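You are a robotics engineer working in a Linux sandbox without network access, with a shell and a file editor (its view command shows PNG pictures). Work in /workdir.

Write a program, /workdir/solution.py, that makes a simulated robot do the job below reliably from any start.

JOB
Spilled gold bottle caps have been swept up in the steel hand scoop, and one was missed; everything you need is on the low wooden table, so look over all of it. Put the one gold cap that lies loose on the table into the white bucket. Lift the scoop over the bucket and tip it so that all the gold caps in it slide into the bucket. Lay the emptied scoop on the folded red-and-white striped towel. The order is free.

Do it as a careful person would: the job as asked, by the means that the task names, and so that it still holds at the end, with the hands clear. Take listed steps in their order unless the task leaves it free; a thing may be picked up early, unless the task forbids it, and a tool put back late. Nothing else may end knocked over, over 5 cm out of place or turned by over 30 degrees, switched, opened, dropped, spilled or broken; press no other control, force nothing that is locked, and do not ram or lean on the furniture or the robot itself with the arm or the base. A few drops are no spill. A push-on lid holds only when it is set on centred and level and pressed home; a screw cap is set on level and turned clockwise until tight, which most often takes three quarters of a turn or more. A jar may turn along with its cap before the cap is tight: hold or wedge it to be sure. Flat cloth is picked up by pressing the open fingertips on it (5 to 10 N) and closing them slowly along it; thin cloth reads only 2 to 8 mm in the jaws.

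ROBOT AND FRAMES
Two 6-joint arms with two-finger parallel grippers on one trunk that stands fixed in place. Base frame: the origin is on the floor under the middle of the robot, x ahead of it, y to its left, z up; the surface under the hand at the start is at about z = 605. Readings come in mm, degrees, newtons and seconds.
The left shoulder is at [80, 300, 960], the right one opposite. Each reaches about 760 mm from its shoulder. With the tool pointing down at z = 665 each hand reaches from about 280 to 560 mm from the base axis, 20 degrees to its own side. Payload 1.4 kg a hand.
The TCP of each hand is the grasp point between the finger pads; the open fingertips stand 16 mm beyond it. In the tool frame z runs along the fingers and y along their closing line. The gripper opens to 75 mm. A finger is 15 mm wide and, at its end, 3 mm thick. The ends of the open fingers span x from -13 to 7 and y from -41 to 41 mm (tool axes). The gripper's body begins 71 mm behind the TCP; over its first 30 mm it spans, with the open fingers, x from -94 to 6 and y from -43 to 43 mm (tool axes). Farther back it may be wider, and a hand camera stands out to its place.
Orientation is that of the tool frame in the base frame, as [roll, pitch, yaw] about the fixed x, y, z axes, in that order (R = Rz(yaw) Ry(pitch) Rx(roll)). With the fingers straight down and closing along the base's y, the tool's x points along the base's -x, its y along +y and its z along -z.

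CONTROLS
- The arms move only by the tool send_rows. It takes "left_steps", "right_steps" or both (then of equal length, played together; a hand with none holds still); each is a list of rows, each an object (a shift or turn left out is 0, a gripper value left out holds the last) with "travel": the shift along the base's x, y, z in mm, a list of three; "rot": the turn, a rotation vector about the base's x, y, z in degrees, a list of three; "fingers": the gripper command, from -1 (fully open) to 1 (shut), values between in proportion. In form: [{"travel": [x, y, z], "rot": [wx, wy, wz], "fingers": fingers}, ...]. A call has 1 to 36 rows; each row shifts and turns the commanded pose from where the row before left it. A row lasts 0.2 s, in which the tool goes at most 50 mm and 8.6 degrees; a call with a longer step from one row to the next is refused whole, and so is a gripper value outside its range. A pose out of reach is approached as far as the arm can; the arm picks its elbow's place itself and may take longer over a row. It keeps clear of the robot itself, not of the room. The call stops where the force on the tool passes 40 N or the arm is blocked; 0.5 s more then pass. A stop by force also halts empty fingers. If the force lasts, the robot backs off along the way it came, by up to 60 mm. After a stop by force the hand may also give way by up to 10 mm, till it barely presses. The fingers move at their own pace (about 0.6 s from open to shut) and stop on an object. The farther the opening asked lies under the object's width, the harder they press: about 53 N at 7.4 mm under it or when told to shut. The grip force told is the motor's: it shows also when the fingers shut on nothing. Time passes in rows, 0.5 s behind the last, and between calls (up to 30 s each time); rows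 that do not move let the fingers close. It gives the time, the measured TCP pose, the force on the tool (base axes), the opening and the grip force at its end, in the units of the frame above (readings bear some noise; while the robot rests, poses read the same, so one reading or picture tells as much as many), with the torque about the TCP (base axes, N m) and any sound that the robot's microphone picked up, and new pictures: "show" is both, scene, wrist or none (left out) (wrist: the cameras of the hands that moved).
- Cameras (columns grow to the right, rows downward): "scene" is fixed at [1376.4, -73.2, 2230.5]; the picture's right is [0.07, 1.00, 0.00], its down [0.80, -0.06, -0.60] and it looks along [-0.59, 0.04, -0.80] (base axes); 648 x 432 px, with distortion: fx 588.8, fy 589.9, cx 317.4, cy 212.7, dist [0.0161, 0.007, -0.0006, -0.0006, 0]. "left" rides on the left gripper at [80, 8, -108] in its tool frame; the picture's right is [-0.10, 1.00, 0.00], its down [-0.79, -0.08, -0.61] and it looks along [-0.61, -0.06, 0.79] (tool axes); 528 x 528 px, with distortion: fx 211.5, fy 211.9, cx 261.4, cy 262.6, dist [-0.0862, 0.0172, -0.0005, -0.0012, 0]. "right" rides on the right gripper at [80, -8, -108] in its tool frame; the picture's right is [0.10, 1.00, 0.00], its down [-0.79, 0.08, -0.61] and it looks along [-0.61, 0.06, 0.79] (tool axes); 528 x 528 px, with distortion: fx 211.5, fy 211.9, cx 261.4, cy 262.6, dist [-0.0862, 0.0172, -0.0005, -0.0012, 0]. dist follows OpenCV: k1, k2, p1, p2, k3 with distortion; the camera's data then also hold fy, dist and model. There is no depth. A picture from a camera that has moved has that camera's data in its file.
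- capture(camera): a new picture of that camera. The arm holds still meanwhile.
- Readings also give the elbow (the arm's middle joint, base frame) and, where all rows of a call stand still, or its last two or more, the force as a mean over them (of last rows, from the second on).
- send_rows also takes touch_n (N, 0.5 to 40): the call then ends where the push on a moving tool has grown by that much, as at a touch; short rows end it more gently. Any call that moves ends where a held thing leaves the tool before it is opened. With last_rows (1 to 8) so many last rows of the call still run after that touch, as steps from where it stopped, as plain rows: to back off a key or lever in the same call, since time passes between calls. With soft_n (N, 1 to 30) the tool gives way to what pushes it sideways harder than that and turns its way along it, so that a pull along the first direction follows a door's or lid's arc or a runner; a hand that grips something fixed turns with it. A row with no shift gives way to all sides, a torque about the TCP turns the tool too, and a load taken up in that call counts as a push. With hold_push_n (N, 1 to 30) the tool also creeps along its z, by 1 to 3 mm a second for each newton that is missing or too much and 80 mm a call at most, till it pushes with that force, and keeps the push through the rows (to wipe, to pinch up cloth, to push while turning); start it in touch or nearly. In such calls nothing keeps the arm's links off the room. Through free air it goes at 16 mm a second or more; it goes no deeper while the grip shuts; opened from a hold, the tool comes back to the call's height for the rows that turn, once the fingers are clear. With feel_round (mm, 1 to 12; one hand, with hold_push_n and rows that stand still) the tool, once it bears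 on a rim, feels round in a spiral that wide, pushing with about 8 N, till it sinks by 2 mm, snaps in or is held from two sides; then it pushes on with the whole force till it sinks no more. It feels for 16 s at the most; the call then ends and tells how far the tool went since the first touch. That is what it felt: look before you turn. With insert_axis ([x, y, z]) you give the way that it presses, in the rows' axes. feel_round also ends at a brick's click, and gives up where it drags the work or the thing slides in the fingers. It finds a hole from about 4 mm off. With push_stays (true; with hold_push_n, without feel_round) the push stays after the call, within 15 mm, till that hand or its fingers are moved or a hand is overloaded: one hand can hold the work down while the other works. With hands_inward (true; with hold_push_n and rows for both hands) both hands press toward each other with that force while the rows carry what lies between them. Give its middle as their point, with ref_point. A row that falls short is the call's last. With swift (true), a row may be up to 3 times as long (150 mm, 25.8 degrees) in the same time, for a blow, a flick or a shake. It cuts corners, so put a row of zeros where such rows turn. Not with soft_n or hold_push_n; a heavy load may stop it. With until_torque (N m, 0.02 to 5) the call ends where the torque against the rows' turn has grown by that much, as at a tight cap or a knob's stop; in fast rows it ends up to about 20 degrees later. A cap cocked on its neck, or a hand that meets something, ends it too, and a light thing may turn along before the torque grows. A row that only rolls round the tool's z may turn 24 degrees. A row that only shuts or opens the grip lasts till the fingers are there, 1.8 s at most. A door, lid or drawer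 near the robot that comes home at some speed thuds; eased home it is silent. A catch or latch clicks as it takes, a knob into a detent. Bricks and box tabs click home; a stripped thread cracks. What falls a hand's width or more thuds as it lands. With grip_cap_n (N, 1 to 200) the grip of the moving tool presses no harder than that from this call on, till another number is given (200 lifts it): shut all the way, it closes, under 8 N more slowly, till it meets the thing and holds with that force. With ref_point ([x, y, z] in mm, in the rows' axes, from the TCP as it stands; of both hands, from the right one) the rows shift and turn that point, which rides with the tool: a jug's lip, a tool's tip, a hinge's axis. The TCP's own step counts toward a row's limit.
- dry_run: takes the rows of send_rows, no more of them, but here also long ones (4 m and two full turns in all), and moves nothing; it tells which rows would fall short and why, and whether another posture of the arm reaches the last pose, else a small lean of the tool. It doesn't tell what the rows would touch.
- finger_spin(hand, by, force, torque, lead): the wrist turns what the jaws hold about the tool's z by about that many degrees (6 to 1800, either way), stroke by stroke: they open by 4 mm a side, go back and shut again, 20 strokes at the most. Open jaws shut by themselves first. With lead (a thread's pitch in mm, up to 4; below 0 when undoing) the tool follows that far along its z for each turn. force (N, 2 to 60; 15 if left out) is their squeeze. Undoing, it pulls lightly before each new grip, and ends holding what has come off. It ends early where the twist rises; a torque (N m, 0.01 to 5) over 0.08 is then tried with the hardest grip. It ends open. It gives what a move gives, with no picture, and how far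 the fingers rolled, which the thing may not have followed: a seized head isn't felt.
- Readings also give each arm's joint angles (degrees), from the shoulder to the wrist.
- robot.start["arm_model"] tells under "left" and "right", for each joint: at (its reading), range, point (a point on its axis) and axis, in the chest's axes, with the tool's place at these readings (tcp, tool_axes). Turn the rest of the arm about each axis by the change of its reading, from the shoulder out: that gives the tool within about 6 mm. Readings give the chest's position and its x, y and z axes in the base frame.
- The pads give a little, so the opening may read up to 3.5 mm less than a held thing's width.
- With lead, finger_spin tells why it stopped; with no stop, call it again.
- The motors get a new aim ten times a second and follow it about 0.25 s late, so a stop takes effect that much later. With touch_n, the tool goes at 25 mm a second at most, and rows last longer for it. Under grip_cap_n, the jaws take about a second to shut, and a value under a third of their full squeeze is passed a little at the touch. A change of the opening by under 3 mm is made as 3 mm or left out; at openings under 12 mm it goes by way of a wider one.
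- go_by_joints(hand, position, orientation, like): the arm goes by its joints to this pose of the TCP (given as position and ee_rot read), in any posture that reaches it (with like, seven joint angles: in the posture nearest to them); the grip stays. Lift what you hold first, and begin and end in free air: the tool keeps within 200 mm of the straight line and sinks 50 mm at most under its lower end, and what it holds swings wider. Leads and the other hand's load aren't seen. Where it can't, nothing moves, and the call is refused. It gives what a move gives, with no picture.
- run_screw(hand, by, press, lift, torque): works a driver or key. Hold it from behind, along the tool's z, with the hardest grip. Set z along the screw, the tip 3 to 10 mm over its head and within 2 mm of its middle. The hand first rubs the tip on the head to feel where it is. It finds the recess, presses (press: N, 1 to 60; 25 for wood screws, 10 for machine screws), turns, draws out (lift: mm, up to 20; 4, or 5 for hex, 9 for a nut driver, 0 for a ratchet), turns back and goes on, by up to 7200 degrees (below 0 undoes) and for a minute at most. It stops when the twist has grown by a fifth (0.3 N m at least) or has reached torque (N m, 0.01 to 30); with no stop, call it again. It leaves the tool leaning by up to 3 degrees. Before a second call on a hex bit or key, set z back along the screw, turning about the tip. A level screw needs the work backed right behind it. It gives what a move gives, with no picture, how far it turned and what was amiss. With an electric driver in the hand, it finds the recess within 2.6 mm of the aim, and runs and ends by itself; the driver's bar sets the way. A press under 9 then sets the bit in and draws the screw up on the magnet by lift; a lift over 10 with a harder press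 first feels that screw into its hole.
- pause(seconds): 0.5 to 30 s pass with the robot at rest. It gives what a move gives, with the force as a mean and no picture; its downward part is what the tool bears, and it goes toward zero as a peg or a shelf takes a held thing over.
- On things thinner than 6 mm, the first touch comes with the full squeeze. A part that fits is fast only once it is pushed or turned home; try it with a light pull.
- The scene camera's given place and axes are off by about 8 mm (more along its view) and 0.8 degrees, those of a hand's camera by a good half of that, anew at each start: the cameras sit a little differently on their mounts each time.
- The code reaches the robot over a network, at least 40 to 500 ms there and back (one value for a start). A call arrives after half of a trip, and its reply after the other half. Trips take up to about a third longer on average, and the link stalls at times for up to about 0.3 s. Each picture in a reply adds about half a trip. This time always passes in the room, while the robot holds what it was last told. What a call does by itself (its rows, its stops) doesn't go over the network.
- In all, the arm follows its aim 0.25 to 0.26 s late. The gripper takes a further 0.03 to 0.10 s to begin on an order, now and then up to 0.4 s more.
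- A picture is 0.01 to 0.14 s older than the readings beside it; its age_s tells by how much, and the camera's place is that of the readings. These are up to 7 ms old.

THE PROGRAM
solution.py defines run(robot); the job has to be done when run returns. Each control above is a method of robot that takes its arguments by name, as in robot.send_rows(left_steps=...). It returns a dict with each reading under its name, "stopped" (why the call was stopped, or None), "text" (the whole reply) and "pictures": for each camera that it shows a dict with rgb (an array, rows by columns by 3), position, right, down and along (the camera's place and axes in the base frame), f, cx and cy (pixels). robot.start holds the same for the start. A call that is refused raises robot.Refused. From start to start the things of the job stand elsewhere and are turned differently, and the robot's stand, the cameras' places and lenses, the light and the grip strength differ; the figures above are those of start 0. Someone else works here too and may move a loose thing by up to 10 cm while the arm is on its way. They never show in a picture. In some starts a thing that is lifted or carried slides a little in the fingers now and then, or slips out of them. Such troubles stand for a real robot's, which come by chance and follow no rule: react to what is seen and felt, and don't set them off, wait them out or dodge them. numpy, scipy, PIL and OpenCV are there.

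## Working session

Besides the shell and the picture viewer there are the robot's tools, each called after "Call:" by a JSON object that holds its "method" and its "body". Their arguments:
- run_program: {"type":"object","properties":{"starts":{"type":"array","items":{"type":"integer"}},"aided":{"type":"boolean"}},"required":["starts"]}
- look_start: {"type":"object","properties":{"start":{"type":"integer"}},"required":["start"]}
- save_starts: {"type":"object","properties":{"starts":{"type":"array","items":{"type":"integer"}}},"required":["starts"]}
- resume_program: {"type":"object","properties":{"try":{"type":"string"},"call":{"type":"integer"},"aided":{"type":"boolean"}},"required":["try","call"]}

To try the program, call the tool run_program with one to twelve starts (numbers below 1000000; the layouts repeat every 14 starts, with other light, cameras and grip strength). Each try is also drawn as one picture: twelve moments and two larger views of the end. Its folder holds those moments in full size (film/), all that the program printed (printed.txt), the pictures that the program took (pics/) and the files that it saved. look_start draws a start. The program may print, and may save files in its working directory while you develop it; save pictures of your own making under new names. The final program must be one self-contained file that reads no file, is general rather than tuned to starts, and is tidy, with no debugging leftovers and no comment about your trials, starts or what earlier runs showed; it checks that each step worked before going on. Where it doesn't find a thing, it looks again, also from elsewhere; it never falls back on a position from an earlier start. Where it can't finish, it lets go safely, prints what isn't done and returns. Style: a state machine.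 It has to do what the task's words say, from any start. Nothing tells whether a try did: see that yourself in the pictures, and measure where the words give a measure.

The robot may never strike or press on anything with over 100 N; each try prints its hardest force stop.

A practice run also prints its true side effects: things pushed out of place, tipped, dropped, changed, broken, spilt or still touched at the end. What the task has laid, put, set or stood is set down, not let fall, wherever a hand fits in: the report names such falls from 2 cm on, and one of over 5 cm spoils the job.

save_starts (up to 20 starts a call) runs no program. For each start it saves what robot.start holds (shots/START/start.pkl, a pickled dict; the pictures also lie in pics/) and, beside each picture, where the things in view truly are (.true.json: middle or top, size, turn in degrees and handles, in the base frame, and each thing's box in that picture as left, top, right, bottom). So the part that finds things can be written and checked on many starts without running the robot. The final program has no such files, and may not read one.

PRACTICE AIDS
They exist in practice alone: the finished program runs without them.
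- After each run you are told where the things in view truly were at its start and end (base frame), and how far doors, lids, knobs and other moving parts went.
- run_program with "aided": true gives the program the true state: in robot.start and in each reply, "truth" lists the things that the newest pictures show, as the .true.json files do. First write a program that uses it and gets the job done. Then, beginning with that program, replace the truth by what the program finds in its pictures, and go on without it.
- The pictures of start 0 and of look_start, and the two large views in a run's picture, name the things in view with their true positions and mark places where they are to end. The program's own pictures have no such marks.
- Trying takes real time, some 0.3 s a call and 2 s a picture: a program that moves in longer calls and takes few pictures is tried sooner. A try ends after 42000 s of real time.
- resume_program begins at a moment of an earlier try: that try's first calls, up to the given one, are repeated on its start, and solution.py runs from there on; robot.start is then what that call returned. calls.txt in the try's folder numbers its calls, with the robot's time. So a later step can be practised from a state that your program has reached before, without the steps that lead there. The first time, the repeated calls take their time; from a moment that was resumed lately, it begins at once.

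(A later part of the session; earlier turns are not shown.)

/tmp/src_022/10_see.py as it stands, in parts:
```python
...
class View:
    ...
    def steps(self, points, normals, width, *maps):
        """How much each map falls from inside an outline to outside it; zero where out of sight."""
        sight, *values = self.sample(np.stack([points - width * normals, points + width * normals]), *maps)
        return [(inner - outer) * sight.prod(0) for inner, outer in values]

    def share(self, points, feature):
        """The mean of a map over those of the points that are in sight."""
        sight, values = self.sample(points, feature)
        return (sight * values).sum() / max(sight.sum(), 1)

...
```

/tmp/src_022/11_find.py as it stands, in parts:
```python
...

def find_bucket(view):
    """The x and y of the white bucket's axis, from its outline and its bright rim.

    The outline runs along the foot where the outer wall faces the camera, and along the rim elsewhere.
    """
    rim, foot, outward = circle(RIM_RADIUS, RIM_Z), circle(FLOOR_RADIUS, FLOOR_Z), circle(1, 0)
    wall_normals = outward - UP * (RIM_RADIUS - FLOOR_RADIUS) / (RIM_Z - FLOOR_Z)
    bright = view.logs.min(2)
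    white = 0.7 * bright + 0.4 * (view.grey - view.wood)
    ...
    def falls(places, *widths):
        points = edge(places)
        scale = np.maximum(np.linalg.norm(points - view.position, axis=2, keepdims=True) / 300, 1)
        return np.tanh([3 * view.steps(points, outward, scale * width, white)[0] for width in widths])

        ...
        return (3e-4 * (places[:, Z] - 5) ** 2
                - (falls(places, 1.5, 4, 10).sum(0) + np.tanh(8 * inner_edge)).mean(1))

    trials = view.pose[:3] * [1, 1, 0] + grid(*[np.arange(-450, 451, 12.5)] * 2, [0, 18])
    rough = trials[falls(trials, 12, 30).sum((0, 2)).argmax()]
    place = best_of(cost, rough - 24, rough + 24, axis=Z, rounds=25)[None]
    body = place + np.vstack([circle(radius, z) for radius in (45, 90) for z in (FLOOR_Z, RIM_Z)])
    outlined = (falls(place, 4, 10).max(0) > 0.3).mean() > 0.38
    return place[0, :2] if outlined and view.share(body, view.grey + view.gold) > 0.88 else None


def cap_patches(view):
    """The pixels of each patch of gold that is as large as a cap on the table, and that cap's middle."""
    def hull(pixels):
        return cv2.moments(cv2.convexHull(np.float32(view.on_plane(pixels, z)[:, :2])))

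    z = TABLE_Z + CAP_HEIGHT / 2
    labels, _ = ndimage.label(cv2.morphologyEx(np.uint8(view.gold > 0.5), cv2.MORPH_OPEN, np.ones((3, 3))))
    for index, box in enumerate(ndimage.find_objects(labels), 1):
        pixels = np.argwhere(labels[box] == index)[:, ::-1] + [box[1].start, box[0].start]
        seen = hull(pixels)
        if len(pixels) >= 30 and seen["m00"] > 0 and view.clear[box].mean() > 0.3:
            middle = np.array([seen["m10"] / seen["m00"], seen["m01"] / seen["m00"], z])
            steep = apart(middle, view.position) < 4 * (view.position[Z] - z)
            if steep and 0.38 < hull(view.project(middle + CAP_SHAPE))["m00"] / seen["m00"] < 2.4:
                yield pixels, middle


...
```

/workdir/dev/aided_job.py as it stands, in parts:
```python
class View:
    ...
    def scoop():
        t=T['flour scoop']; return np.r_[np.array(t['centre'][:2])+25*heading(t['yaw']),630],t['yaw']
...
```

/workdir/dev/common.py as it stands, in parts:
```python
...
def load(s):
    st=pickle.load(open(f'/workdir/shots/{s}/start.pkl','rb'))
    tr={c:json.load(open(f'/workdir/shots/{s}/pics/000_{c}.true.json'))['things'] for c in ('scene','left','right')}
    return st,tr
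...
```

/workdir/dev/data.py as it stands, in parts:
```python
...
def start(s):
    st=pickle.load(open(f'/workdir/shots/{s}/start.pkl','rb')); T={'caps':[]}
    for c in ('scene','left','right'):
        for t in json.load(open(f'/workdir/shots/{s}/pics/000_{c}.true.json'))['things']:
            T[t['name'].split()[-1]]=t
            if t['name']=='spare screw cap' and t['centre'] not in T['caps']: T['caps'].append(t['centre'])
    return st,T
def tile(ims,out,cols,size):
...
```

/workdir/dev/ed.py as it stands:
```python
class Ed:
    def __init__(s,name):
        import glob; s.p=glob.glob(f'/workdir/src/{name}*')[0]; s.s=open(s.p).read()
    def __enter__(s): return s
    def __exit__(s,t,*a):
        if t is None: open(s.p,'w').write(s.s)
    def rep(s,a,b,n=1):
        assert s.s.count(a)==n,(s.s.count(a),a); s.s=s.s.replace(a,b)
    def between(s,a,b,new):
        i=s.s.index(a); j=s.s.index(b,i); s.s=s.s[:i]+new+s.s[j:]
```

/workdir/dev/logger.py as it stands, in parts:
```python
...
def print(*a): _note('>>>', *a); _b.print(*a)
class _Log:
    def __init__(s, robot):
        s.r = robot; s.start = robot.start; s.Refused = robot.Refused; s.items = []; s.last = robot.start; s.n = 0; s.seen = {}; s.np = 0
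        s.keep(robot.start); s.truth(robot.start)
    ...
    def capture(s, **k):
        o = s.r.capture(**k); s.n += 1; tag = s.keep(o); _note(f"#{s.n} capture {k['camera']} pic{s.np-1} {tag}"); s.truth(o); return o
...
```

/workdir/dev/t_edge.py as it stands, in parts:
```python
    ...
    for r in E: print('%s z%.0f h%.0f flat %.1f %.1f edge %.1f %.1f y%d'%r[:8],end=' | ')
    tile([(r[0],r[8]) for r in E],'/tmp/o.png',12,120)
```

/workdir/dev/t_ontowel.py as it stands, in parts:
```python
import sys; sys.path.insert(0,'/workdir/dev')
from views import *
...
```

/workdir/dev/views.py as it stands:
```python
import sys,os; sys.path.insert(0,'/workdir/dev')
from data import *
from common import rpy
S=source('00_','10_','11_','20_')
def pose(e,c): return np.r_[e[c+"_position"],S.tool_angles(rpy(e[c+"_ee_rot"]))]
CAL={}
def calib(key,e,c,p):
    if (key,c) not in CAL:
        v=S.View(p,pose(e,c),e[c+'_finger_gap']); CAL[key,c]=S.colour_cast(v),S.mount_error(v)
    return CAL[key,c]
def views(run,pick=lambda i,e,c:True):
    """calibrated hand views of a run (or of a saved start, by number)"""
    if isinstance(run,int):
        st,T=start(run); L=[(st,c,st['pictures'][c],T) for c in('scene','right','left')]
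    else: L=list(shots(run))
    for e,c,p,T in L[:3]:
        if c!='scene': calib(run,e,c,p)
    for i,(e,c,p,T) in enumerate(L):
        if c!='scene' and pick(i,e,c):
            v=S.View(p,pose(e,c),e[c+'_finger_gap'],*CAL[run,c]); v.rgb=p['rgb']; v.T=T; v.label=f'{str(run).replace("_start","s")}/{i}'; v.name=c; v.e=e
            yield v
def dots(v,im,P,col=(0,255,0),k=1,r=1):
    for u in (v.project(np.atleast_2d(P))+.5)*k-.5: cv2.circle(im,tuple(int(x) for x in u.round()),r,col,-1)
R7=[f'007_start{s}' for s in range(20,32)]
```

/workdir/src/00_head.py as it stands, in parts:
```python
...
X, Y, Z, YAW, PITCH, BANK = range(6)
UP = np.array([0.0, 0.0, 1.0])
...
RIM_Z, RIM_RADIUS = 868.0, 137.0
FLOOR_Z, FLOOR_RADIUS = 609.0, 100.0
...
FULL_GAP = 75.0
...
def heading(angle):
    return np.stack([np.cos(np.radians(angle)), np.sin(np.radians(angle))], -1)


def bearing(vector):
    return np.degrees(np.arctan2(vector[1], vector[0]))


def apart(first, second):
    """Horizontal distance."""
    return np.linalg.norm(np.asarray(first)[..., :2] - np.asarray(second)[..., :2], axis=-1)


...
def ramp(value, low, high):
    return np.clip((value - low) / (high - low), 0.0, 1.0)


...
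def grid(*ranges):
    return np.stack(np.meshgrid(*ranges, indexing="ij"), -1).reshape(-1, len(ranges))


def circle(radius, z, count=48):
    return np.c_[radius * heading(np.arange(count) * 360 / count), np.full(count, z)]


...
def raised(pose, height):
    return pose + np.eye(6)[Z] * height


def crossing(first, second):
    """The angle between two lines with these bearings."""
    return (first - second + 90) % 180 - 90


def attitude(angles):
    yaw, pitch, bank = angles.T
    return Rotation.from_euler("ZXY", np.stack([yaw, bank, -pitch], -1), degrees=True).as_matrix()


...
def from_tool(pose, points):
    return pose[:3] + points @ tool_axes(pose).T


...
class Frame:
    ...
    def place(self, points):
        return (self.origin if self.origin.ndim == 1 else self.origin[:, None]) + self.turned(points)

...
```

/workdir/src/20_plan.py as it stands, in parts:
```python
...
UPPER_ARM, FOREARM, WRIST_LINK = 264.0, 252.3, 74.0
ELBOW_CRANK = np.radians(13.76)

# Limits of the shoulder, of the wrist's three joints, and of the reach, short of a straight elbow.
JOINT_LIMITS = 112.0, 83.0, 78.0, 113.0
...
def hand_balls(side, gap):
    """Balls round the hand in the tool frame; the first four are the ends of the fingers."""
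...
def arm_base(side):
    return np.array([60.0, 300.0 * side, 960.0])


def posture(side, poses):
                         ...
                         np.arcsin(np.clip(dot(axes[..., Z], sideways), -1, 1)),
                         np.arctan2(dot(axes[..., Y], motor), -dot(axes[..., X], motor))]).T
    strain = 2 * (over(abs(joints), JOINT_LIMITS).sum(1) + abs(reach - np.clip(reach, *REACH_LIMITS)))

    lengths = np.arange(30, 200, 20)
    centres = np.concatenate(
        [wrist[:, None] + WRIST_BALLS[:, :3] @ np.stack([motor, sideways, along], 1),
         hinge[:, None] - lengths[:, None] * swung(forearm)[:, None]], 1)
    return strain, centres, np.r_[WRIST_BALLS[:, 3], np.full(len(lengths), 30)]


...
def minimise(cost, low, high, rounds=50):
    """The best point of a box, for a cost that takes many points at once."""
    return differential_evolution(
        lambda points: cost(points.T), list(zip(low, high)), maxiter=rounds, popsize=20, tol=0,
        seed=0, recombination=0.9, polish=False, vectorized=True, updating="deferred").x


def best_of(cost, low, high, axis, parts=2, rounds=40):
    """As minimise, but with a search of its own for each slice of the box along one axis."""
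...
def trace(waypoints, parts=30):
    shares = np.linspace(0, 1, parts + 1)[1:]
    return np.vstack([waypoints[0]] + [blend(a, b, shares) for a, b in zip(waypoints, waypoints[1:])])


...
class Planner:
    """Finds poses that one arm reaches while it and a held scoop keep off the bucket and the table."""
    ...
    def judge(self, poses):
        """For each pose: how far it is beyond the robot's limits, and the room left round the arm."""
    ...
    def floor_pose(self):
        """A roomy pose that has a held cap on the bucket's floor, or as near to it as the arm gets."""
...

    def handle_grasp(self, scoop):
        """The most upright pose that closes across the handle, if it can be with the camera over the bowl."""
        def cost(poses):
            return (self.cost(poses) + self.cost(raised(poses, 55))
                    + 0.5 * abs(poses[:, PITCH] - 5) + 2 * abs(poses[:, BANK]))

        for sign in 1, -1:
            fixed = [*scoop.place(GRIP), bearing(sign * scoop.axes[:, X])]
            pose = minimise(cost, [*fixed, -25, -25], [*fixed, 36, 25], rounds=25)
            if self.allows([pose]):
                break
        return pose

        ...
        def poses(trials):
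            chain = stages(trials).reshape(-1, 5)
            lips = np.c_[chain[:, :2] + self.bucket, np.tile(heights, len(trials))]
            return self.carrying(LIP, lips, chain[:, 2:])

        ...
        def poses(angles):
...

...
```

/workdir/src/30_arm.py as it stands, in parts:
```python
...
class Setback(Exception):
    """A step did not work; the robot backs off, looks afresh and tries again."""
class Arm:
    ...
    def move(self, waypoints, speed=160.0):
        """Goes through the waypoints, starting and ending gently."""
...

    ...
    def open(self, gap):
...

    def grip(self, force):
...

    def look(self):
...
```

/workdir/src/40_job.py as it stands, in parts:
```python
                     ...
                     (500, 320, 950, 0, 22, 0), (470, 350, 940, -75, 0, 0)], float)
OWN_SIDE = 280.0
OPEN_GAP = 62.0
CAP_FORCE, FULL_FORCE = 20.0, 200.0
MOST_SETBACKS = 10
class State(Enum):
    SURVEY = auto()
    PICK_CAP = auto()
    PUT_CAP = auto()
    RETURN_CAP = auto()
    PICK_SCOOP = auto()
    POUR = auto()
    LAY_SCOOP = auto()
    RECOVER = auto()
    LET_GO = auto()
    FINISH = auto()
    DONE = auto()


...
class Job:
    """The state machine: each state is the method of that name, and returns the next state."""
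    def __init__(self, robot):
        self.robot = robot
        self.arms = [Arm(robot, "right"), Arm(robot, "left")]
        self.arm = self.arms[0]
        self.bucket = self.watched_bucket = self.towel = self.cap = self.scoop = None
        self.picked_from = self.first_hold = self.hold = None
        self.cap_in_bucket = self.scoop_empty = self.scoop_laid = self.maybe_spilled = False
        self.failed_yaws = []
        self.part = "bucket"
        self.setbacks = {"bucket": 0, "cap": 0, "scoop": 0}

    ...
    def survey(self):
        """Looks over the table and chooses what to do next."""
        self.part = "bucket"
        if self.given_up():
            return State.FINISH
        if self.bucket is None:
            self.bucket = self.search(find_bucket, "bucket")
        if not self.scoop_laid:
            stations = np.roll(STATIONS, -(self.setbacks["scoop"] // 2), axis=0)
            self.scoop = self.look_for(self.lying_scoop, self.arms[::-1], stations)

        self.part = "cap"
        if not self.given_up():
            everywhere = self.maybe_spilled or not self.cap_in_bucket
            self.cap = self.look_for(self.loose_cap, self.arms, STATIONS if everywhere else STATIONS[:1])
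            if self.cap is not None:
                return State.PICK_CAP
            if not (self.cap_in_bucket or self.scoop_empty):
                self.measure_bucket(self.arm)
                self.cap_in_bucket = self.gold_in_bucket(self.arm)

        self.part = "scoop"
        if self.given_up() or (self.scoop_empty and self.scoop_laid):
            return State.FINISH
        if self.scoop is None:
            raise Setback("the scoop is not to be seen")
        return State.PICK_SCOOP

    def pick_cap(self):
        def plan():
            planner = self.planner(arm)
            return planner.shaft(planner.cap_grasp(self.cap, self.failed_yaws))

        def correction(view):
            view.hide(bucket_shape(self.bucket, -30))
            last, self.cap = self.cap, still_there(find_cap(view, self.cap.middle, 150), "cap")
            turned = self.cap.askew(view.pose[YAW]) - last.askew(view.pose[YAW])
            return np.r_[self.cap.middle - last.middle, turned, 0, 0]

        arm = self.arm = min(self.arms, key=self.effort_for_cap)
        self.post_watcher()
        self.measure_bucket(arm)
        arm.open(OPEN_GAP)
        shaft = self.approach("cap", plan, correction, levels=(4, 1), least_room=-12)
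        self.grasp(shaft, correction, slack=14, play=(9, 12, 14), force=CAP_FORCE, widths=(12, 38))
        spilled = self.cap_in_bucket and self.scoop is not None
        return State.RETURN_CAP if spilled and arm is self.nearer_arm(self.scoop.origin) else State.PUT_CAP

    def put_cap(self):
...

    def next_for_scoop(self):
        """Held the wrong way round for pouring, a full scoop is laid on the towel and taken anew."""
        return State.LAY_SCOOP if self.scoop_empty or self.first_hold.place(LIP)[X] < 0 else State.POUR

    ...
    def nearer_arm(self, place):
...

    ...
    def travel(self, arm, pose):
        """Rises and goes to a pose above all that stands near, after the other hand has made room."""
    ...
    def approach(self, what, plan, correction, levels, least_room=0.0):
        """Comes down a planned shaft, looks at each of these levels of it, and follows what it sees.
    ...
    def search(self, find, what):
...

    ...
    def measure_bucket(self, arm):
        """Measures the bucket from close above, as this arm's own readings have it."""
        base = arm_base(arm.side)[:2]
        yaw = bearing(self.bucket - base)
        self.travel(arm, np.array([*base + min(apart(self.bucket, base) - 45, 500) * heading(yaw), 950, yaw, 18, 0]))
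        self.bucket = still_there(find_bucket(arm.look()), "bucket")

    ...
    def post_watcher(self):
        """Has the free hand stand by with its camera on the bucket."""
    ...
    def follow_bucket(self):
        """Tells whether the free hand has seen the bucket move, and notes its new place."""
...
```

```bash
cd /workdir; W=170 dev/ctx 023_start164 "#12 " 22 0 1 | grep -v mount; W=150 dev/ctx 013_start65 "moved bucket" 6 0 1
```

```text
#1 t1.9 l survey>search>look_for>travel>retreat n4 [396.3 300.5 929.1 0 -0.8 -0.3] F[0.2 0.6 -1.8] g74.9/0 
#2 t3.6 l survey>search>look_for>travel n5 [332.4 329.3 959.7 0.1 4.6 0.2] F[3.4 -0.6 1.1] g74.9/0.1 
#3 t5 r survey>search>look_for>travel>retreat n4 [ 397.9 -296.8 928.8 0.7 -0.5 0.4] F[0.4 0.8 -2.4] g74.9/0 
#4 t6.7 r survey>search>look_for>travel n5 [ 329.5 -328.8 958.3 0.1 4.4 -0.1] F[3.8 0.9 0.9] g74.9/0.1 
#5 right pic3 survey>search>look_for
 bucket [617.4 -55.8]
#6 left pic4 survey>look_for
 scoop (([570.1 265.3 625.9]) [3.7 0 0 ]))
#7 right pic5 survey>look_for
 cap Cap(middle=([ 552.3 -241 613 ]) axis=None)
#8 t13.2 l pc>post_watcher>travel n12 [ 369.6 299.4 1046.6 -55.2 47.5 0 ] F[-2.1 -2.2 -2.6] g74.9/0.1 
#9 left pic6 pc>post_watcher
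 bucket [599 -52.6]
#10 t17 r pc>measure_bucket>travel n12 [ 517.5 -100.4 950.8 23.1 18 0.1] F[-0.4 -0.7 0.2] g74.9/0.1 
#11 right pic7 pc>measure_bucket
 truth {bucket: ([688 -47 737] -90 0)}
 bucket [687.7 -42.6]
#12 t19.1 r pc>open n2 [519.6 -99.5 955.9 23.1 18.7 0.1] F[-6.8 -2.3 -2.7] g61.9/0.2 
 shows_gold True
>>> drill put_cap
#47 t76 r g>act>grip n3 [ 580.9 -129.9 937.6 137.7 -19.6 -3.1] F[-4.9 -2.7 -0.9] g0/1.2 
#48 t80 r g>act>travel n17 [ 587.9 -171.6 928.4 39.3 34.2 -21.3] F[10.5 2.8 2.2] g0/0.2 
#49 t86 r g>act n27 [ 625.2 -242.1 929.4 38.9 34.3 -21.1] F[2.9 0.1 -2.1] g0/1.4 
#50 t87.3 r g>act>open n2 [ 625.7 -242.5 931.8 38.6 34.4 -21 ] F[-1.2 -1.2 -2.5] g61.7/0.1 
>>> PUT_CAP: moved bucket
```

```bash
cd /workdir && cp -r src /tmp/src_023 && cat > /tmp/e.py <<'E'
import sys; sys.path.insert(0,'/workdir/dev')
from ed import Ed
with Ed('40') as e:
    e.rep("OWN_SIDE = 280.0\n","OWN_SIDE = 280.0\nEASY_REACH, UTMOST_REACH = 595.0, 622.0\n")
    e.rep("    SURVEY = auto()\n","    SURVEY = auto()\n    DRAW_BUCKET = auto()\n")
    e.rep("    def pick_cap(self):\n",'''    def draw_bucket(self):
        """Takes a bucket that is too far off to reach down into by its rim, and slides it nearer."""
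        arm = self.arm
        base = arm_base(arm.side)[:2]
        yaw = bearing(self.bucket - base)
        far, near = (np.array([*base + (reach - RIM_RADIUS) * heading(yaw), RIM_Z + 8, yaw + 90, 0, -17])
                     for reach in (apart(self.bucket, base), EASY_REACH))
        arm.open(FULL_GAP)
        self.travel(arm, raised(far, 70))
        arm.way_out = [raised(far, 70)]
        arm.move([far], speed=60)
        try:
            arm.grip(CAP_FORCE)
            arm.look()
            for s in .33, .66, 1:
                arm.move([far + s * (near - far)], speed=40)
                arm.look()
        finally:
            arm.open(FULL_GAP)
            arm.way_out = [raised(arm.aim, 70)]
        self.measure_bucket(arm)
        if self.bucket_too_far():
            raise Setback("the bucket has not come nearer")
        return State.SURVEY

    def pick_cap(self):
''')
    e.rep("""        self.measure_bucket(arm)
        arm.open(OPEN_GAP)
        shaft = self.approach("cap", plan, correction, levels=(4, 1), least_room=-12)
""","""        self.measure_bucket(arm)
        arm.open(OPEN_GAP)
        shaft = self.approach("cap", plan, correction, levels=(4, 1), least_room=-12)
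        if self.bucket_too_far():
            self.measure_bucket(arm)
            return State.DRAW_BUCKET
""")
    e.rep("    def next_for_scoop(self):","""    def bucket_too_far(self):
        return apart(self.bucket, arm_base(self.arm.side)) > UTMOST_REACH

    def next_for_scoop(self):""")
s=open('/workdir/dev/logger.py').read()
s=s.replace("        s.r = robot; s.start = robot.start;","        if 'left' not in robot.start.get('pictures', {}): robot.start['pictures'] = {c: robot.capture(camera=c)['pictures'][c] for c in ('scene', 'right', 'left')}\n        s.r = robot; s.start = robot.start;")
open('/workdir/dev/logger.py','w').write(s)
E
python /tmp/e.py && dev/build dev/logger.py
```

```text
1424 solution.py
```

Call:
{"method": "resume_program", "body": {"try": "023_start164", "call": 12, "aided": true}}

```text
start 164: the program ran to its end; ended at 326 s after 180 calls; force stops 0; side effects: none; picture: runs/024_start164/film.png
truly, at the start (base frame, mm): spare screw cap middle [523.0, -227.0, 613.0], turned -90.0 degrees; bucket middle [600.0, -50.0, 737.0], turned -90.0 degrees; flour scoop middle [550.0, 260.0, 626.0], turned 0.0 degrees; spare screw cap middle [550.0, 258.0, 622.0], turned -90.0 degrees; spare screw cap middle [514.0, 259.0, 621.0], turned -90.0 degrees; folded tea towel middle [440.0, 120.0, 613.0], turned -90.0 degrees; bucket handle middle [467.0, -50.0, 843.0], turned to 93.0 degrees (shut 93.0, open -93.0)
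truly, at the end (base frame, mm): spare screw cap middle [523.0, -227.0, 613.0], turned -90.0 degrees; bucket middle [688.0, -47.0, 737.0], turned -90.0 degrees; flour scoop middle [441.0, 129.0, 642.0], turned 65.0 degrees; folded tea towel middle [440.0, 120.0, 613.0], turned -90.0 degrees; bucket handle middle [556.0, -47.0, 843.0], turned to 93.0 degrees (shut 93.0, open -93.0)
truly, parts that move: bucket handle turns from 93 (shut) to -93 (open) degrees: 93 at the start, 93 to 93 on the way, 93 at the end
PICK_CAP: the bucket is no longer there
PICK_CAP: the bucket is no longer there
PICK_CAP: the bucket is no longer there
PICK_CAP: the bucket is no longer there
PICK_CAP: the bucket is no longer there
PICK_CAP: the bucket is no longer there
PICK_CAP: the bucket is no longer there
PICK_CAP: the bucket is no longer there
PICK_CAP: the bucket is no longer there
PICK_CAP: the bucket is no longer there
Not done: a loose cap is not in the bucket.
```

```bash
cd /workdir && cat > /tmp/v.py <<'E'
import sys; sys.path.insert(0,'/workdir/dev')
from views import *
import inspect
src=open('/workdir/src/11_find.py').read()
f=src[src.index('def find_bucket'):src.index('def cap_patches')]
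f=f.replace("    return place[0, :2] if outlined","    return place[0],(falls(place, 4, 10).max(0) > 0.3).mean(),view.share(body, view.grey + view.gold)\n    return place[0, :2] if outlined")
exec(f,S.__dict__)
ims=[]
for run,n in ('024_start164',2),('023_start164',2):
    for v in list(views(run,lambda i,e,c:c=='right' and e['tag'].endswith('measure_bucket')))[:n]:
        p,a,b=S.find_bucket(v); print(v.label,v.pose.round(),p.round(),a,b)
        im=v.rgb.copy(); dots(v,im,p+S.circle(S.RIM_RADIUS,S.RIM_Z),(255,0,0)); dots(v,im,p+S.circle(S.FLOOR_RADIUS,S.FLOOR_Z),(0,160,0)); ims.append((v.label,im))
tile([ims[0],ims[2]],'/tmp/o.png',2,500)
E
python /tmp/v.py
```

```text
024s164/8 [ 524. -117.  945.   22.   17.   -0.] [713. -36.   6.] 0.3333333333333333 0.9999642779295055
024s164/14 [ 523. -118.  944.   21.   17.   -0.] [712. -36.   6.] 0.3333333333333333 0.9999291063182245
023s164/7 [ 518. -100.  951.   23.   18.    0.] [687. -43.  26.] 0.6041666666666666 1.0
023s164/16 [ 531. -132.  953.   19.   18.   -0.] [714. -30.   6.] 0.4375 0.9802999511735118
```

View /tmp/o.png

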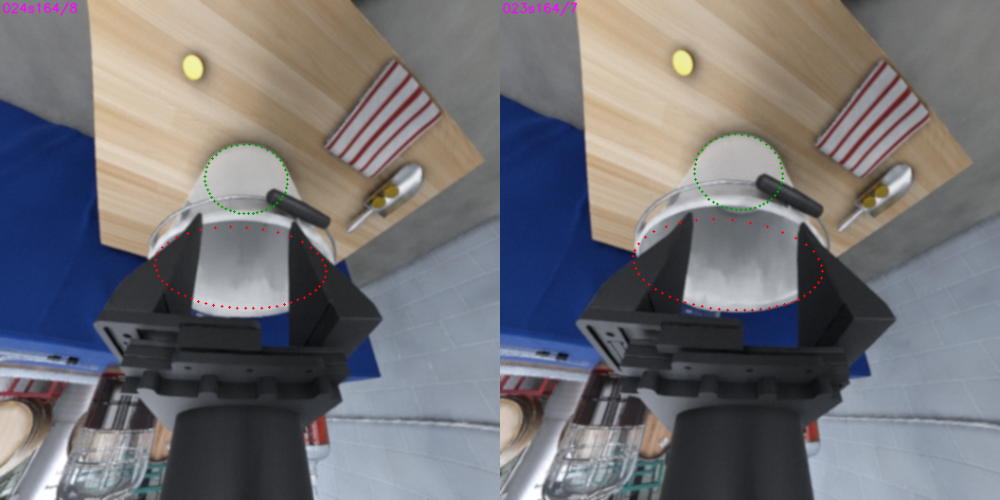

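```bash
cd /workdir && cat > dev/bucket2.py <<'E'
def find_bucket(view):
    """The x and y of the middle of the white bucket's rim, from its outline and the rim's bright top.

    The outline runs along the foot where the outer wall faces the camera, and along the rim elsewhere.
    A fit is a shift and a lean about x and y, which takes up the error in the camera's attitude.
    """
    rim, foot, outward = circle(RIM_RADIUS, RIM_Z), circle(FLOOR_RADIUS, FLOOR_Z), circle(1, 0)
    wall_normals = outward - UP * (RIM_RADIUS - FLOOR_RADIUS) / (RIM_Z - FLOOR_Z)
    bright = view.logs.min(2)
    white = 0.7 * bright + 0.4 * (view.grey - view.wood)

    def placed(fits, points):
        lean = np.radians(fits[:, None, 3:]) @ np.eye(2, 3)
        return fits[:, None, :3] + points + np.cross(lean, points - RIM_Z * UP)

    def falls(fits, *widths):
        facing = ((view.position - fits[:, None, :3] - rim) * wall_normals).sum(2, keepdims=True) > 0
        points = placed(fits, np.where(facing, foot, rim))
        scale = np.maximum(np.linalg.norm(points - view.position, axis=2, keepdims=True) / 300, 1)
        return np.tanh([3 * view.steps(points, outward, scale * width, white)[0] for width in widths])

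    def cost(fits):
        inner_edge = view.steps(placed(fits, rim - 8 * outward), -outward, 3, bright)[0]
        return ((fits - [0, 0, 8, 0, 0]) ** 2 @ [0, 0, PZ, PL, PL]
                - (falls(fits, 1.5, 4, 10).sum(0) + np.tanh(8 * inner_edge)).mean(1))

    trials = grid(*view.pose[:2, None] + np.arange(-450, 451, 12.5), [0, 18], [0], [0])
    rough = trials[falls(trials, 12, 30).sum((0, 2)).argmax()]
    play = np.array([28, 28, 24, 5, 5])
    fit = best_of(cost, rough - play, rough + play, axis=Z, rounds=30)[None]
    body = placed(fit, np.vstack([circle(radius, z) for radius in (45, 90) for z in (FLOOR_Z, RIM_Z)]))
    return fit[0], (falls(fit, 4, 10).max(0) > 0.3).mean(), view.share(body, view.grey + view.gold)
E
cat > dev/t_bucket2.py <<'E'
import sys,time,collections; sys.path.insert(0,'/workdir/dev')
from views import *
from multiprocessing import Pool
old=S.find_bucket; S.PZ,S.PL=map(float,sys.argv[1:3]); exec(open('/workdir/dev/bucket2.py').read(),S.__dict__)
def kind(e,c):
    t=e['tag']
    for k,n in (('measure_bucket','meas'),('put_cap>approach','corr'),('post_watcher','watch'),('survey>search>look_for','survey'),('pour>follow_bucket','wpour'),('put_cap>approach>follow_bucket','wput')):
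        if t.endswith(k): return n+'_'+c[0]
def one(run):
    out=[];seen=set()
    for v in views(run,lambda i,e,c:kind(e,c)):
        k=kind(v.e,v.name)
        if k in seen or 'bucket' not in v.T: continue
        seen.add(k); T=np.array(v.T['bucket']['centre'][:2]); d=T-S.arm_base(1 if v.name=='left' else -1)[:2]; u=d/np.linalg.norm(d); M=np.array([u,[-u[1],u[0]]]).T
        t=time.time(); o=old(v); t1=time.time(); f,a,b=S.find_bucket(v)
        out.append((k,v.label,np.r_[(o-T)@M if o is not None else [np.nan]*2,(f[:2]-T)@M,f[2],f[3:]@M,a*100,b*100,(t1-t)*10,(time.time()-t1)*10,np.linalg.norm(d)]))
    return out
if __name__=='__main__':
    runs=[d.split('/')[-1] for d in sorted(glob.glob('/workdir/runs/019*')+glob.glob('/workdir/runs/02[234]*')+glob.glob('/workdir/runs/014*'))]
    with Pool(2) as p: R=sum(p.map(one,runs),[])
    pickle.dump(R,open('/tmp/R.pkl','wb'))
    np.set_printoptions(precision=0); D=collections.defaultdict(list)
    for k,l,x in R: D[k+('_far' if x[-1]>580 and k in('meas_r','corr_r') else '')].append(x)
    for k in sorted(D): a=np.array(D[k]); print(k,len(a),'mean',np.nanmean(a,0)[:-1],'sd',np.nanstd(a,0)[:7].round(1).tolist(),'min',a.min(0)[7:9])
E
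python dev/t_bucket2.py 2e-4 4e-3
```

```text
corr_r 34 mean [ 3. -1.  5. -2.  6.  1.  2. 62. 98.  4.  6.] sd [6.2, 5.1, 4.2, 4.1, 2.9, 1.1, 1.6] min [54. 90.]
corr_r_far 7 mean [ 18.   9.  15.   8.  13.  -0.  -1.  66. 100.   4.   6.] sd [3.5, 1.2, 4.7, 1.7, 4.0, 1.1, 1.0] min [58. 99.]
meas_l 43 mean [-4. -7. -5. -5.  5. -1.  0. 75. 99.  4.  6.] sd [11.0, 4.9, 7.3, 5.0, 6.4, 1.5, 1.8] min [62. 98.]
meas_r 34 mean [ -3.   1.  -4.   1.   4.   1.   0.  85. 100.   4.   6.] sd [6.1, 4.0, 3.9, 3.4, 3.7, 1.1, 1.8] min [ 81. 100.]
meas_r_far 9 mean [ 16.   4.   3.   5.  16.  -0.  -4.  69. 100.   4.   6.] sd [6.3, 1.3, 8.1, 1.3, 6.4, 0.6, 0.8] min [ 33. 100.]
survey_l 6 mean [ 10.   2.   5.   2.   6.  -0.  -1.  59. 100.   4.   5.] sd [20.5, 10.9, 18.1, 10.4, 5.7, 1.4, 0.8] min [48. 98.]
survey_r 43 mean [-3. -8. -9. -2.  3. -0. -0. 61. 99.  4.  5.] sd [9.7, 8.5, 18.8, 34.3, 6.8, 1.5, 1.8] min [40. 61.]
watch_l 43 mean [ -3.   1.  -6.   1.   7.   0.  -1.  88. 100.   4.   5.] sd [8.7, 9.2, 7.2, 6.9, 9.7, 2.2, 1.2] min [77. 99.]
watch_r 43 mean [ -3.  -8.  -6.  -9.   7.   0.  -0.  90. 100.   4.   5.] sd [7.9, 10.0, 5.4, 7.5, 7.6, 1.5, 1.6] min [ 73. 100.]
wpour_r 43 mean [ -1.  -7.  -5.  -9.   7.   0.  -0.  81. 100.   4.   5.] sd [9.7, 9.8, 8.0, 7.0, 7.0, 1.8, 1.5] min [69. 97.]
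wput_l 41 mean [ -3.   1.  -6.   0.   6.   0.  -0.  84. 100.   4.   5.] sd [10.7, 9.4, 8.9, 6.9, 9.9, 2.3, 1.3] min [69. 99.]
```

```bash
cd /workdir && python - <<'E'
import pickle,numpy as np
np.set_printoptions(precision=0,suppress=True,linewidth=200)
for k,l,x in pickle.load(open('/tmp/R.pkl','rb')):
    if (k=='meas_r' and x[-1]>580) or np.hypot(*x[2:4])>24 or np.isnan(x[0]) or x[7]<48 or x[8]<93: print(k,l,x)
E
```

```text
wput_l 014s70/13 [-26.  -2. -24.  -3. -22.  -1.  -3.  96. 100.   3.   5. 602.]
meas_l 014s75/31 [ 30. -13.  27. -14.  26.  -2.   2.  62. 100.   4.   5. 602.]
corr_r 014s78/17 [ -6.  -6.   1.  -6.   2.   1.   4.  65.  90.   4.   6. 506.]
meas_r 014s80/7 [ 21.   3.   4.   6.  20.   0.  -5.  75. 100.   4.   5. 595.]
survey_l 019s75/30 [ 37.  17.  24.  20.  17.   0.  -2.  48. 100.   4.   5. 603.]
meas_r 019s80/7 [ 21.   4.   4.   6.  19.   0.  -4.  75. 100.   4.   5. 595.]
watch_l 022s126/6 [-26.  -3. -25.  -7. -14.   2.   1.  94. 100.   4.   6. 602.]
wput_l 022s126/13 [-28.  -3. -25.  -7. -14.   2.   1.  90. 100.   4.   6. 602.]
wput_l 022s131/15 [ 24.  15.  18.  16.  14.   2.  -1.  85.  99.   4.   5. 603.]
survey_r 022s136/3 [ 10. -12.  -7. -17.  11.  -2.  -2.  48. 100.   4.   5. 595.]
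meas_r 022s136/7 [ 12.   3.   2.   6.  15.  -0.  -4.  75. 100.   4.   6. 595.]
survey_l 022s136/31 [ 38.  -2.  34.   0.   1.  -2.  -2.  71. 100.   4.   6. 644.]
survey_r 023s136/3 [  9. -14.  -7. -17.  12.  -2.  -2.  48. 100.   4.   5. 595.]
meas_r 023s136/7 [ 15.   5.   1.   7.  16.  -1.  -4.  75. 100.   4.   6. 595.]
survey_r 023s150/3 [ 10. -14.   1. -10.  10.  -1.  -3.  46. 100.   4.   5. 595.]
meas_r 023s150/7 [ 21.   7.   3.   6.  17.   0.  -4.  75. 100.   4.   6. 595.]
survey_r 023s164/3 [ 11. -16.  -5. -15.  11.  -3.  -2.  46. 100.   4.   5. 595.]
meas_r 023s164/7 [  1.   4.  -9.   3.  21.   1.  -3.  62. 100.   4.   5. 677.]
meas_r 023s178/7 [ 18.   4.  -0.   6.  16.  -0.  -4.  79. 100.   4.   6. 595.]
meas_r 023s66/7 [ 15.   3.   2.   6.  16.  -0.  -3.  75. 100.   4.   6. 595.]
survey_r 024s164/3 [  nan   nan -127.  214.    2.    4.   -1.   40.   61.    4.    5.  677.]
survey_l 024s164/4 [  9.   8.   7.  11.   1.  -1.   1.  48.  98.   4.   5. 717.]
meas_r 024s164/8 [ nan  nan  24.   3.  -2.  -1.  -2.  33. 100.   4.   6. 677.]
```

```bash
cd /workdir && cat > /tmp/e.py <<'E'
import sys; sys.path.insert(0,'/workdir/dev')
from ed import Ed
new=open('/workdir/dev/bucket2.py').read().replace('[0, 0, PZ, PL, PL]','[0, 0, 2e-4, 4e-3, 4e-3]')
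new=new.replace("    return fit[0], (falls(fit, 4, 10).max(0) > 0.3).mean(), view.share(body, view.grey + view.gold)\n",
"""    outlined = (falls(fit, 4, 10).max(0) > 0.3).mean() > 0.38
    return fit[0, :2] if outlined and view.share(body, view.grey + view.gold) > 0.85 else None
""")
s=open('/workdir/src/11_find.py').read()
s=s[:s.index('def find_bucket')]+new+'\n\n'+s[s.index('def cap_patches'):]
open('/workdir/src/11_find.py','w').write(s)
with Ed('20') as e:
    e.rep("    return strain, centres, np.r_","    centres[..., Z] -= STRETCHED_SAG * ramp(reach, 350, 500)[:, None]\n    return strain, centres, np.r_")
    e.rep("ELBOW_CRANK = np.radians(13.76)\n","ELBOW_CRANK = np.radians(13.76)\nSTRETCHED_SAG = 7.0\n")
with Ed('40') as e:
    e.rep("""        self.travel(arm, np.array([*base + min(apart(self.bucket, base) - 45, 500) * heading(yaw), 950, yaw, 18, 0]))
""","""        reach = apart(self.bucket, base)
        above = np.array([*base + min(reach - 45, 500) * heading(yaw), 950, yaw, 18, 0])
        self.travel(arm, above + ramp(reach, 590, 690) * np.array([*45 * heading(yaw), 50, 0, 18, 0]))
""")
    e.rep("595.0, 622.0","585.0, 612.0")
E
python /tmp/e.py && dev/build dev/logger.py && cat > /tmp/f.py <<'E'
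import sys,numpy as np,re; sys.path.insert(0,'/workdir/dev')
from views import S
np.set_printoptions(precision=0,suppress=True,linewidth=200)
for r in 480,505,530,550,565,585,597,605,612,620,630:
    b=np.array([60,-300])+r*S.heading(25); P=S.Planner(-1,b,42); p=P.floor_pose(); st,room=P.judge(p[None]); sh=P.shaft(p)
    print(r,p,'strain %.1f room %.1f'%(st[0],room[0]),'shaft room %.1f'%P.judge(S.trace(sh,3))[1].min())
E
python /tmp/f.py
```

```text
1431 solution.py
480 [ 528. -126.  626.  143.  -21.   -2.] strain 0.0 room 19.6 shaft room 19.6
505 [ 546. -109.  626.  142.  -18.   -2.] strain 0.0 room 17.9 shaft room 17.9
530 [562. -91. 626. 141. -13.  -1.] strain 0.0 room 15.2 shaft room 15.2
550 [574. -74. 628. 142.  -7.  -5.] strain 0.0 room 12.0 shaft room 12.0
565 [588. -60. 638. 142.  -5. -10.] strain 0.0 room 11.6 shaft room 11.6
585 [595. -55. 641. 141.   0. -15.] strain 0.0 room 4.2 shaft room 4.2
597 [605. -52. 650. 140.  -0. -17.] strain 0.0 room 3.0 shaft room 3.0
605 [612. -47. 659. 140.   0. -19.] strain 0.0 room 3.0 shaft room 3.0
612 [620. -45. 666. 141.  -1. -21.] strain 0.0 room 3.0 shaft room 3.0
620 [622. -40. 669. 140.   3. -23.] strain 0.0 room -0.6 shaft room -0.6
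630 [614. -37. 663. 126.  11. -23.] strain 0.0 room -11.1 shaft room -11.1
```

Call:
{"method": "resume_program", "body": {"try": "023_start164", "call": 12, "aided": true}}

```text
start 164: the program ran to its end; ended at 282 s after 160 calls; force stops 0; side effects: none; picture: runs/025_start164/film.png
truly, at the start (base frame, mm): spare screw cap middle [523.0, -227.0, 613.0], turned -90.0 degrees; bucket middle [600.0, -50.0, 737.0], turned -90.0 degrees; flour scoop middle [550.0, 260.0, 626.0], turned 0.0 degrees; spare screw cap middle [550.0, 258.0, 622.0], turned -90.0 degrees; spare screw cap middle [514.0, 259.0, 621.0], turned -90.0 degrees; folded tea towel middle [440.0, 120.0, 613.0], turned -90.0 degrees; bucket handle middle [467.0, -50.0, 843.0], turned to 93.0 degrees (shut 93.0, open -93.0)
truly, at the end (base frame, mm): bucket middle [603.0, -73.0, 737.0], turned -84.0 degrees; flour scoop middle [439.0, 128.0, 642.0], turned 75.0 degrees; folded tea towel middle [440.0, 120.0, 613.0], turned -90.0 degrees; bucket handle middle [471.0, -85.0, 843.0], turned to 93.0 degrees (shut 93.0, open -93.0)
truly, parts that move: bucket handle turns from 93 (shut) to -93 (open) degrees: 93 at the start, 92.2 to 93 on the way, 93 at the end
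The job is done.
```

```bash
cd /workdir && python dev/sum.py 025; W=150 dev/ctx 025_start164 "draw_bucket" 4 26 1 | grep -v mount | sed 's/draw_bucket/db/'; cat > /tmp/v.py <<'E'
import sys; sys.path.insert(0,'/workdir/dev')
from views import *
V=list(views('025_start164',lambda i,e,c:c=='right' and (e['tag'].endswith('measure_bucket') or e['tag']=='draw_bucket')))
tile([(v.label,v.rgb) for v in (V[1],V[2],V[5])],'/tmp/o.png',3,400)
E
python /tmp/v.py
```

```text
025_start164 L10 t281 n157 bucket[-85. -26.] towel[0. 0.] scoop-towel[-1.  8. 29.] tilt1 in3 rel651.5 short0 
#23 t58.1 r pc>measure_bucket>travel>retreat n11 [ 520.8 -227.1 922.9 -55 0.2 3.3] F[14.3 1 2.1] g61.9/0.1 
#24 t61.5 r pc>measure_bucket>travel n14 [559.4 -98 981.8 21.8 32.5 -0.2] F[-1.6 -1.1 -2.5] g61.9/0 
#25 right pic15 pc>measure_bucket
 bucket [693.9 -42.8]
#26 t63.6 r db>open n2 [559.4 -97.9 982.1 22.1 32.6 -0.3] F[2.5 1.1 0.6] g74.9/0.1 
#27 t67.5 r db>travel n15 [565.6 -94.1 945.6 111.9 -0.5 -17.4] F[3.8 0.9 0.5] g74.9/0 
#28 t69.7 r db n8 [563.9 -94.8 862.4 112 -0.6 -15.8] F[5.9 2 -0.6] g74.9/0.1 
#29 t74.6 r db>grip n3 [562.6 -97.1 863 112.4 -1 -15.6] F[2.3 1.5 -0.4] g20.9/17.5 
#30 right pic16 db
 truth {bucket: ([689 -43 738] -88 0)}
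#31 t76.9 r db n7 [ 534.9 -109.1 860.2 112.7 -1.1 -15.5] F[6.6 2.6 0.3] g19.8/17.4 
#32 right pic17 db
 truth {bucket: ([669 -50 745] -87 5)}
#33 t79.1 r db n7 [ 504.4 -121.6 859.9 112.9 -1.1 -15.3] F[5.2 2 -0.6] g19.8/17.4 
#34 right pic18 db
 truth {bucket: ([638 -63 745] -87 4)}
#35 t81.6 r db n7 [ 472.9 -134.4 860.2 113 -1 -15.1] F[4.5 2.1 -0.2] g20.1/17.9 
#36 right pic19 db
 truth {bucket: ([604 -76 744] -87 4)}
#37 t83.3 r db>open n2 [ 473.5 -133 860.7 112.6 -0.9 -15.5] F[3.7 1.3 -1.2] g74.9/0 
#38 t85 r db>measure_bucket>travel>retreat n5 [ 473.6 -131.6 930.9 112.8 -0.9 -15.7] F[-2.3 -2 -2.5] g74.9/0 
#39 t88.7 r db>measure_bucket>travel n15 [558.1 -92.9 993.9 23 34.5 -0.2] F[-7.7 -3.1 -3] g74.9/0.2 
#40 right pic20 db>measure_bucket
 truth {bucket: ([607 -75 737] -87 0)}
 bucket [608.6 -73 ]
#41 t92.9 r survey>look_for>travel n13 [ 331.2 -329.4 952.5 0.5 4.3 -0.1] F[4.3 0.9 -0.3] g74.9/0.1 
#42 t95.8 l survey>look_for>travel n11 [329 332 963 -0.2 5.5 0 ] F[-3.3 1.2 -1.9] g74.9/0 
#43 left pic21 survey>look_for
 scoop (([569.4 263.5 624.4]) [3.8 0 0 ]))
#44 right pic22 survey>look_for
 cap Cap(middle=([ 550.7 -240.6 613 ]) axis=None)
```

View /tmp/o.png

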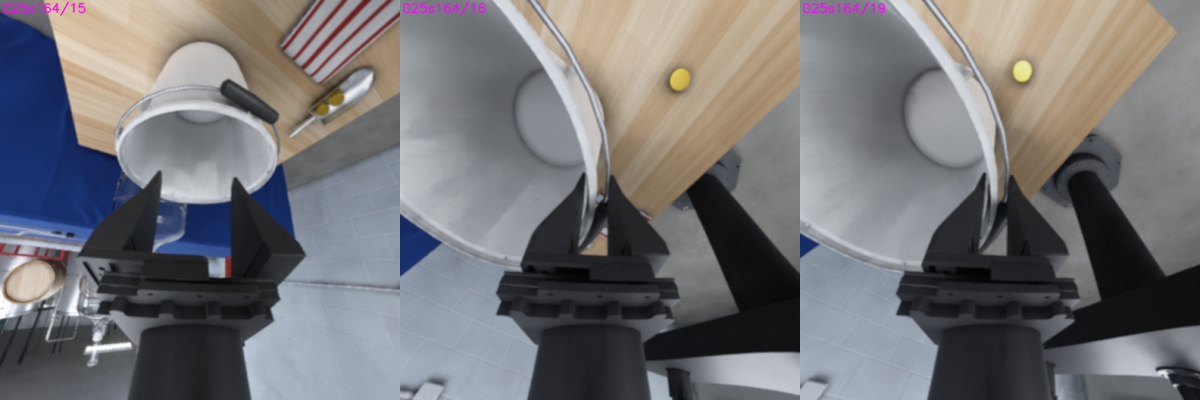

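```bash
cd /workdir && cat > /tmp/e.py <<'E'
import sys; sys.path.insert(0,'/workdir/dev')
from ed import Ed
s=open('/workdir/src/40_job.py').read()
s=s[:s.index('    def draw_bucket')]+'''    def draw_bucket(self):
        """Slides a bucket that is too far off to reach down into back toward its place, by the rim."""
        arm = self.arm
        base = arm_base(arm.side)[:2]
        goal = base + (self.bucket_place - base) * min(1, EASY_REACH / apart(self.bucket_place, base))
        pinch = Planner(arm.side, None, FULL_GAP).rim_grasp(self.bucket, bearing(goal - self.bucket))
        arm.open(FULL_GAP)
        self.travel(arm, raised(pinch, 70))
        if self.follow_bucket():
            return State.SURVEY
        try:
            arm.move([pinch], speed=60)
            arm.grip(LIGHT_FORCE)
            if not 2 < arm.gap < 45:
                raise Setback("the fingers did not close on the bucket's rim")
            arm.move([pinch + np.r_[goal - self.bucket, 0, 0, 0, 0]], speed=40)
        finally:
            arm.open(FULL_GAP)
            arm.way_out = [raised(arm.aim, 70)]
        self.bucket = goal
        self.measure_bucket(arm)
        if self.bucket_too_far():
            raise Setback("the bucket has not come within reach")
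        return State.SURVEY

'''+s[s.index('    def pick_cap'):]
open('/workdir/src/40_job.py','w').write(s.replace('CAP_FORCE','LIGHT_FORCE'))
with Ed('20') as e:
    e.rep("    def handle_grasp(self, scoop):",'''    def rim_grasp(self, bucket, direction):
        """The most upright pose that closes across the bucket's rim on the side that faces this way."""
        point = np.r_[bucket + RIM_RADIUS * heading(direction), RIM_Z + 12]
        plain = bearing(point - arm_base(self.side))
        fixed = [*point, plain + crossing(direction + 90, plain)]
        return minimise(lambda poses: self.cost(raised(poses, 70)) + 0.02 * (poses[:, PITCH:] ** 2).sum(1),
                        [*fixed, -35, -35], [*fixed, 35, 35], rounds=25)

    def handle_grasp(self, scoop):''')
with Ed('40') as e:
    e.rep("EASY_REACH, UTMOST_REACH = 585.0, 612.0\n","")
    e.rep("OWN_SIDE = 280.0\n","""OWN_SIDE = 280.0

# How far from an arm's base the bucket may stand for the hand to get down into it.
EASY_REACH, UTMOST_REACH = 592.0, 612.0

""")
    e.rep("""        self.post_watcher()
        self.measure_bucket(arm)
        arm.open(OPEN_GAP)
        shaft = self.approach("cap", plan, correction, levels=(4, 1), least_room=-12)
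        if self.bucket_too_far():
            self.measure_bucket(arm)
            return State.DRAW_BUCKET
""","""        spilled = self.cap_in_bucket and self.scoop is not None and arm is self.nearer_arm(self.scoop.origin)
        self.post_watcher()
        self.measure_bucket(arm)
        if self.bucket_too_far() and not spilled:
            return State.DRAW_BUCKET
        arm.open(OPEN_GAP)
        shaft = self.approach("cap", plan, correction, levels=(4, 1), least_room=-12)
""")
    e.rep("""        spilled = self.cap_in_bucket and self.scoop is not None
        return State.RETURN_CAP if spilled and arm is self.nearer_arm(self.scoop.origin) else State.PUT_CAP
""","""        return State.RETURN_CAP if spilled else State.PUT_CAP
""")
    e.rep("""            self.measure_bucket(self.arm)
            return State.PUT_CAP
""","""            self.measure_bucket(self.arm)
            return State.LET_GO if self.bucket_too_far() else State.PUT_CAP
""")
    e.rep("""            self.bucket = self.search(find_bucket, "bucket")
""","""            self.bucket = self.search(find_bucket, "bucket")
        if self.bucket_place is None:
            self.bucket_place = self.bucket
""")
    e.rep("        self.bucket = self.watched_bucket = self.towel = self.cap = self.scoop = None\n","        self.bucket = self.bucket_place = self.watched_bucket = None\n        self.towel = self.cap = self.scoop = None\n")
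E
python /tmp/e.py && dev/build dev/logger.py && cat > /tmp/f.py <<'E'
import sys,numpy as np,re; sys.path.insert(0,'/workdir/dev')
from views import S
np.set_printoptions(precision=0,suppress=True,linewidth=200)
base=np.array([60,-300.])
for home in (600,-50),(550,-50):
  for a in range(-60,121,20):
    b=np.array(home)+100*S.heading(a)
    if S.apart(b,base)<612: continue
    goal=base+(home-base)*min(1,592/S.apart(home,base)); P=S.Planner(-1,None,75); p=P.rim_grasp(b,S.bearing(goal-b))
    balls=S.hand_balls(-1,75)[8:]; c=S.from_tool(S.raised(p,-28),balls[:,:3])
    print(home,a,b,p,P.judge(np.array([p,S.raised(p,70),p+np.r_[goal-b,0,0,0,0]]))[0],'body-rim %.0f'%(np.hypot(S.apart(c,b)-133,c[:,2]-868)-balls[:,3]).min())
E
python /tmp/f.py
```

```text
1444 solution.py
(600, -50) -60 [ 650. -137.] [578. -20. 880.  32.  35. -29.] [0. 0. 2.] body-rim 41
(600, -50) -40 [ 677. -114.] [569. -29. 880.  52.  31. -14.] [0. 0. 0.] body-rim 43
(600, -50) -20 [694. -84.] [564. -40. 880.  71.  21. -21.] [0. 0. 0.] body-rim 46
(600, -50) 0 [700. -50.] [563. -52. 880.  91.  12. -23.] [0. 0. 0.] body-rim 48
(600, -50) 20 [694. -16.] [565. -63. 880. 110.   3. -21.] [0. 0. 0.] body-rim 48
(600, -50) 40 [677.  14.] [571. -73. 880. -50.   7.  22.] [0. 0. 0.] body-rim 49
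(600, -50) 60 [650.  37.] [579. -81. 880. -31.  17.  22.] [0. 0. 0.] body-rim 47
(600, -50) 80 [617.  48.] [590. -86. 880. -11.  27.  18.] [0. 0. 0.] body-rim 44
(600, -50) 100 [583.  48.] [602. -87. 880.   8.  35.   8.] [0. 0. 0.] body-rim 41
(550, -50) -20 [644. -84.] [515. -37. 880.  70.  16. -14.] [0. 0. 0.] body-rim 48
(550, -50) 0 [650. -50.] [513. -50. 880.  90.   9. -14.] [0. 0. 0.] body-rim 49
(550, -50) 20 [644. -16.] [515. -63. 880. 110.   2. -12.] [0. 0. 0.] body-rim 42
(550, -50) 40 [627.  14.] [522. -74. 880. -50.   4.  13.] [0. 0. 0.] body-rim 46
(550, -50) 60 [600.  37.] [532. -82. 880. -30.  11.  15.] [0. 0. 0.] body-rim 49
(550, -50) 80 [567.  48.] [544. -86. 880. -10.  19.  13.] [0. 0. 0.] body-rim 47
```

```bash
cd /workdir && cat > dev/drill_bucket.py <<'E'

def _far(place):
    def act(job):
        f = Job.bucket_too_far; job.bucket_place = np.array(place, float)
        def g(job): Job.bucket_too_far = f; return True
        Job.bucket_too_far = g
    return act
_DRILLS = {10: ('pick_cap', _far((525, -60))), 0: ('pick_cap', _far((530, -135))), 3: ('pick_cap', _far((470, -60))), 12: ('pick_cap', _far((490, -105)))}
E
dev/build dev/logger.py
```

```text
1444 solution.py
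```

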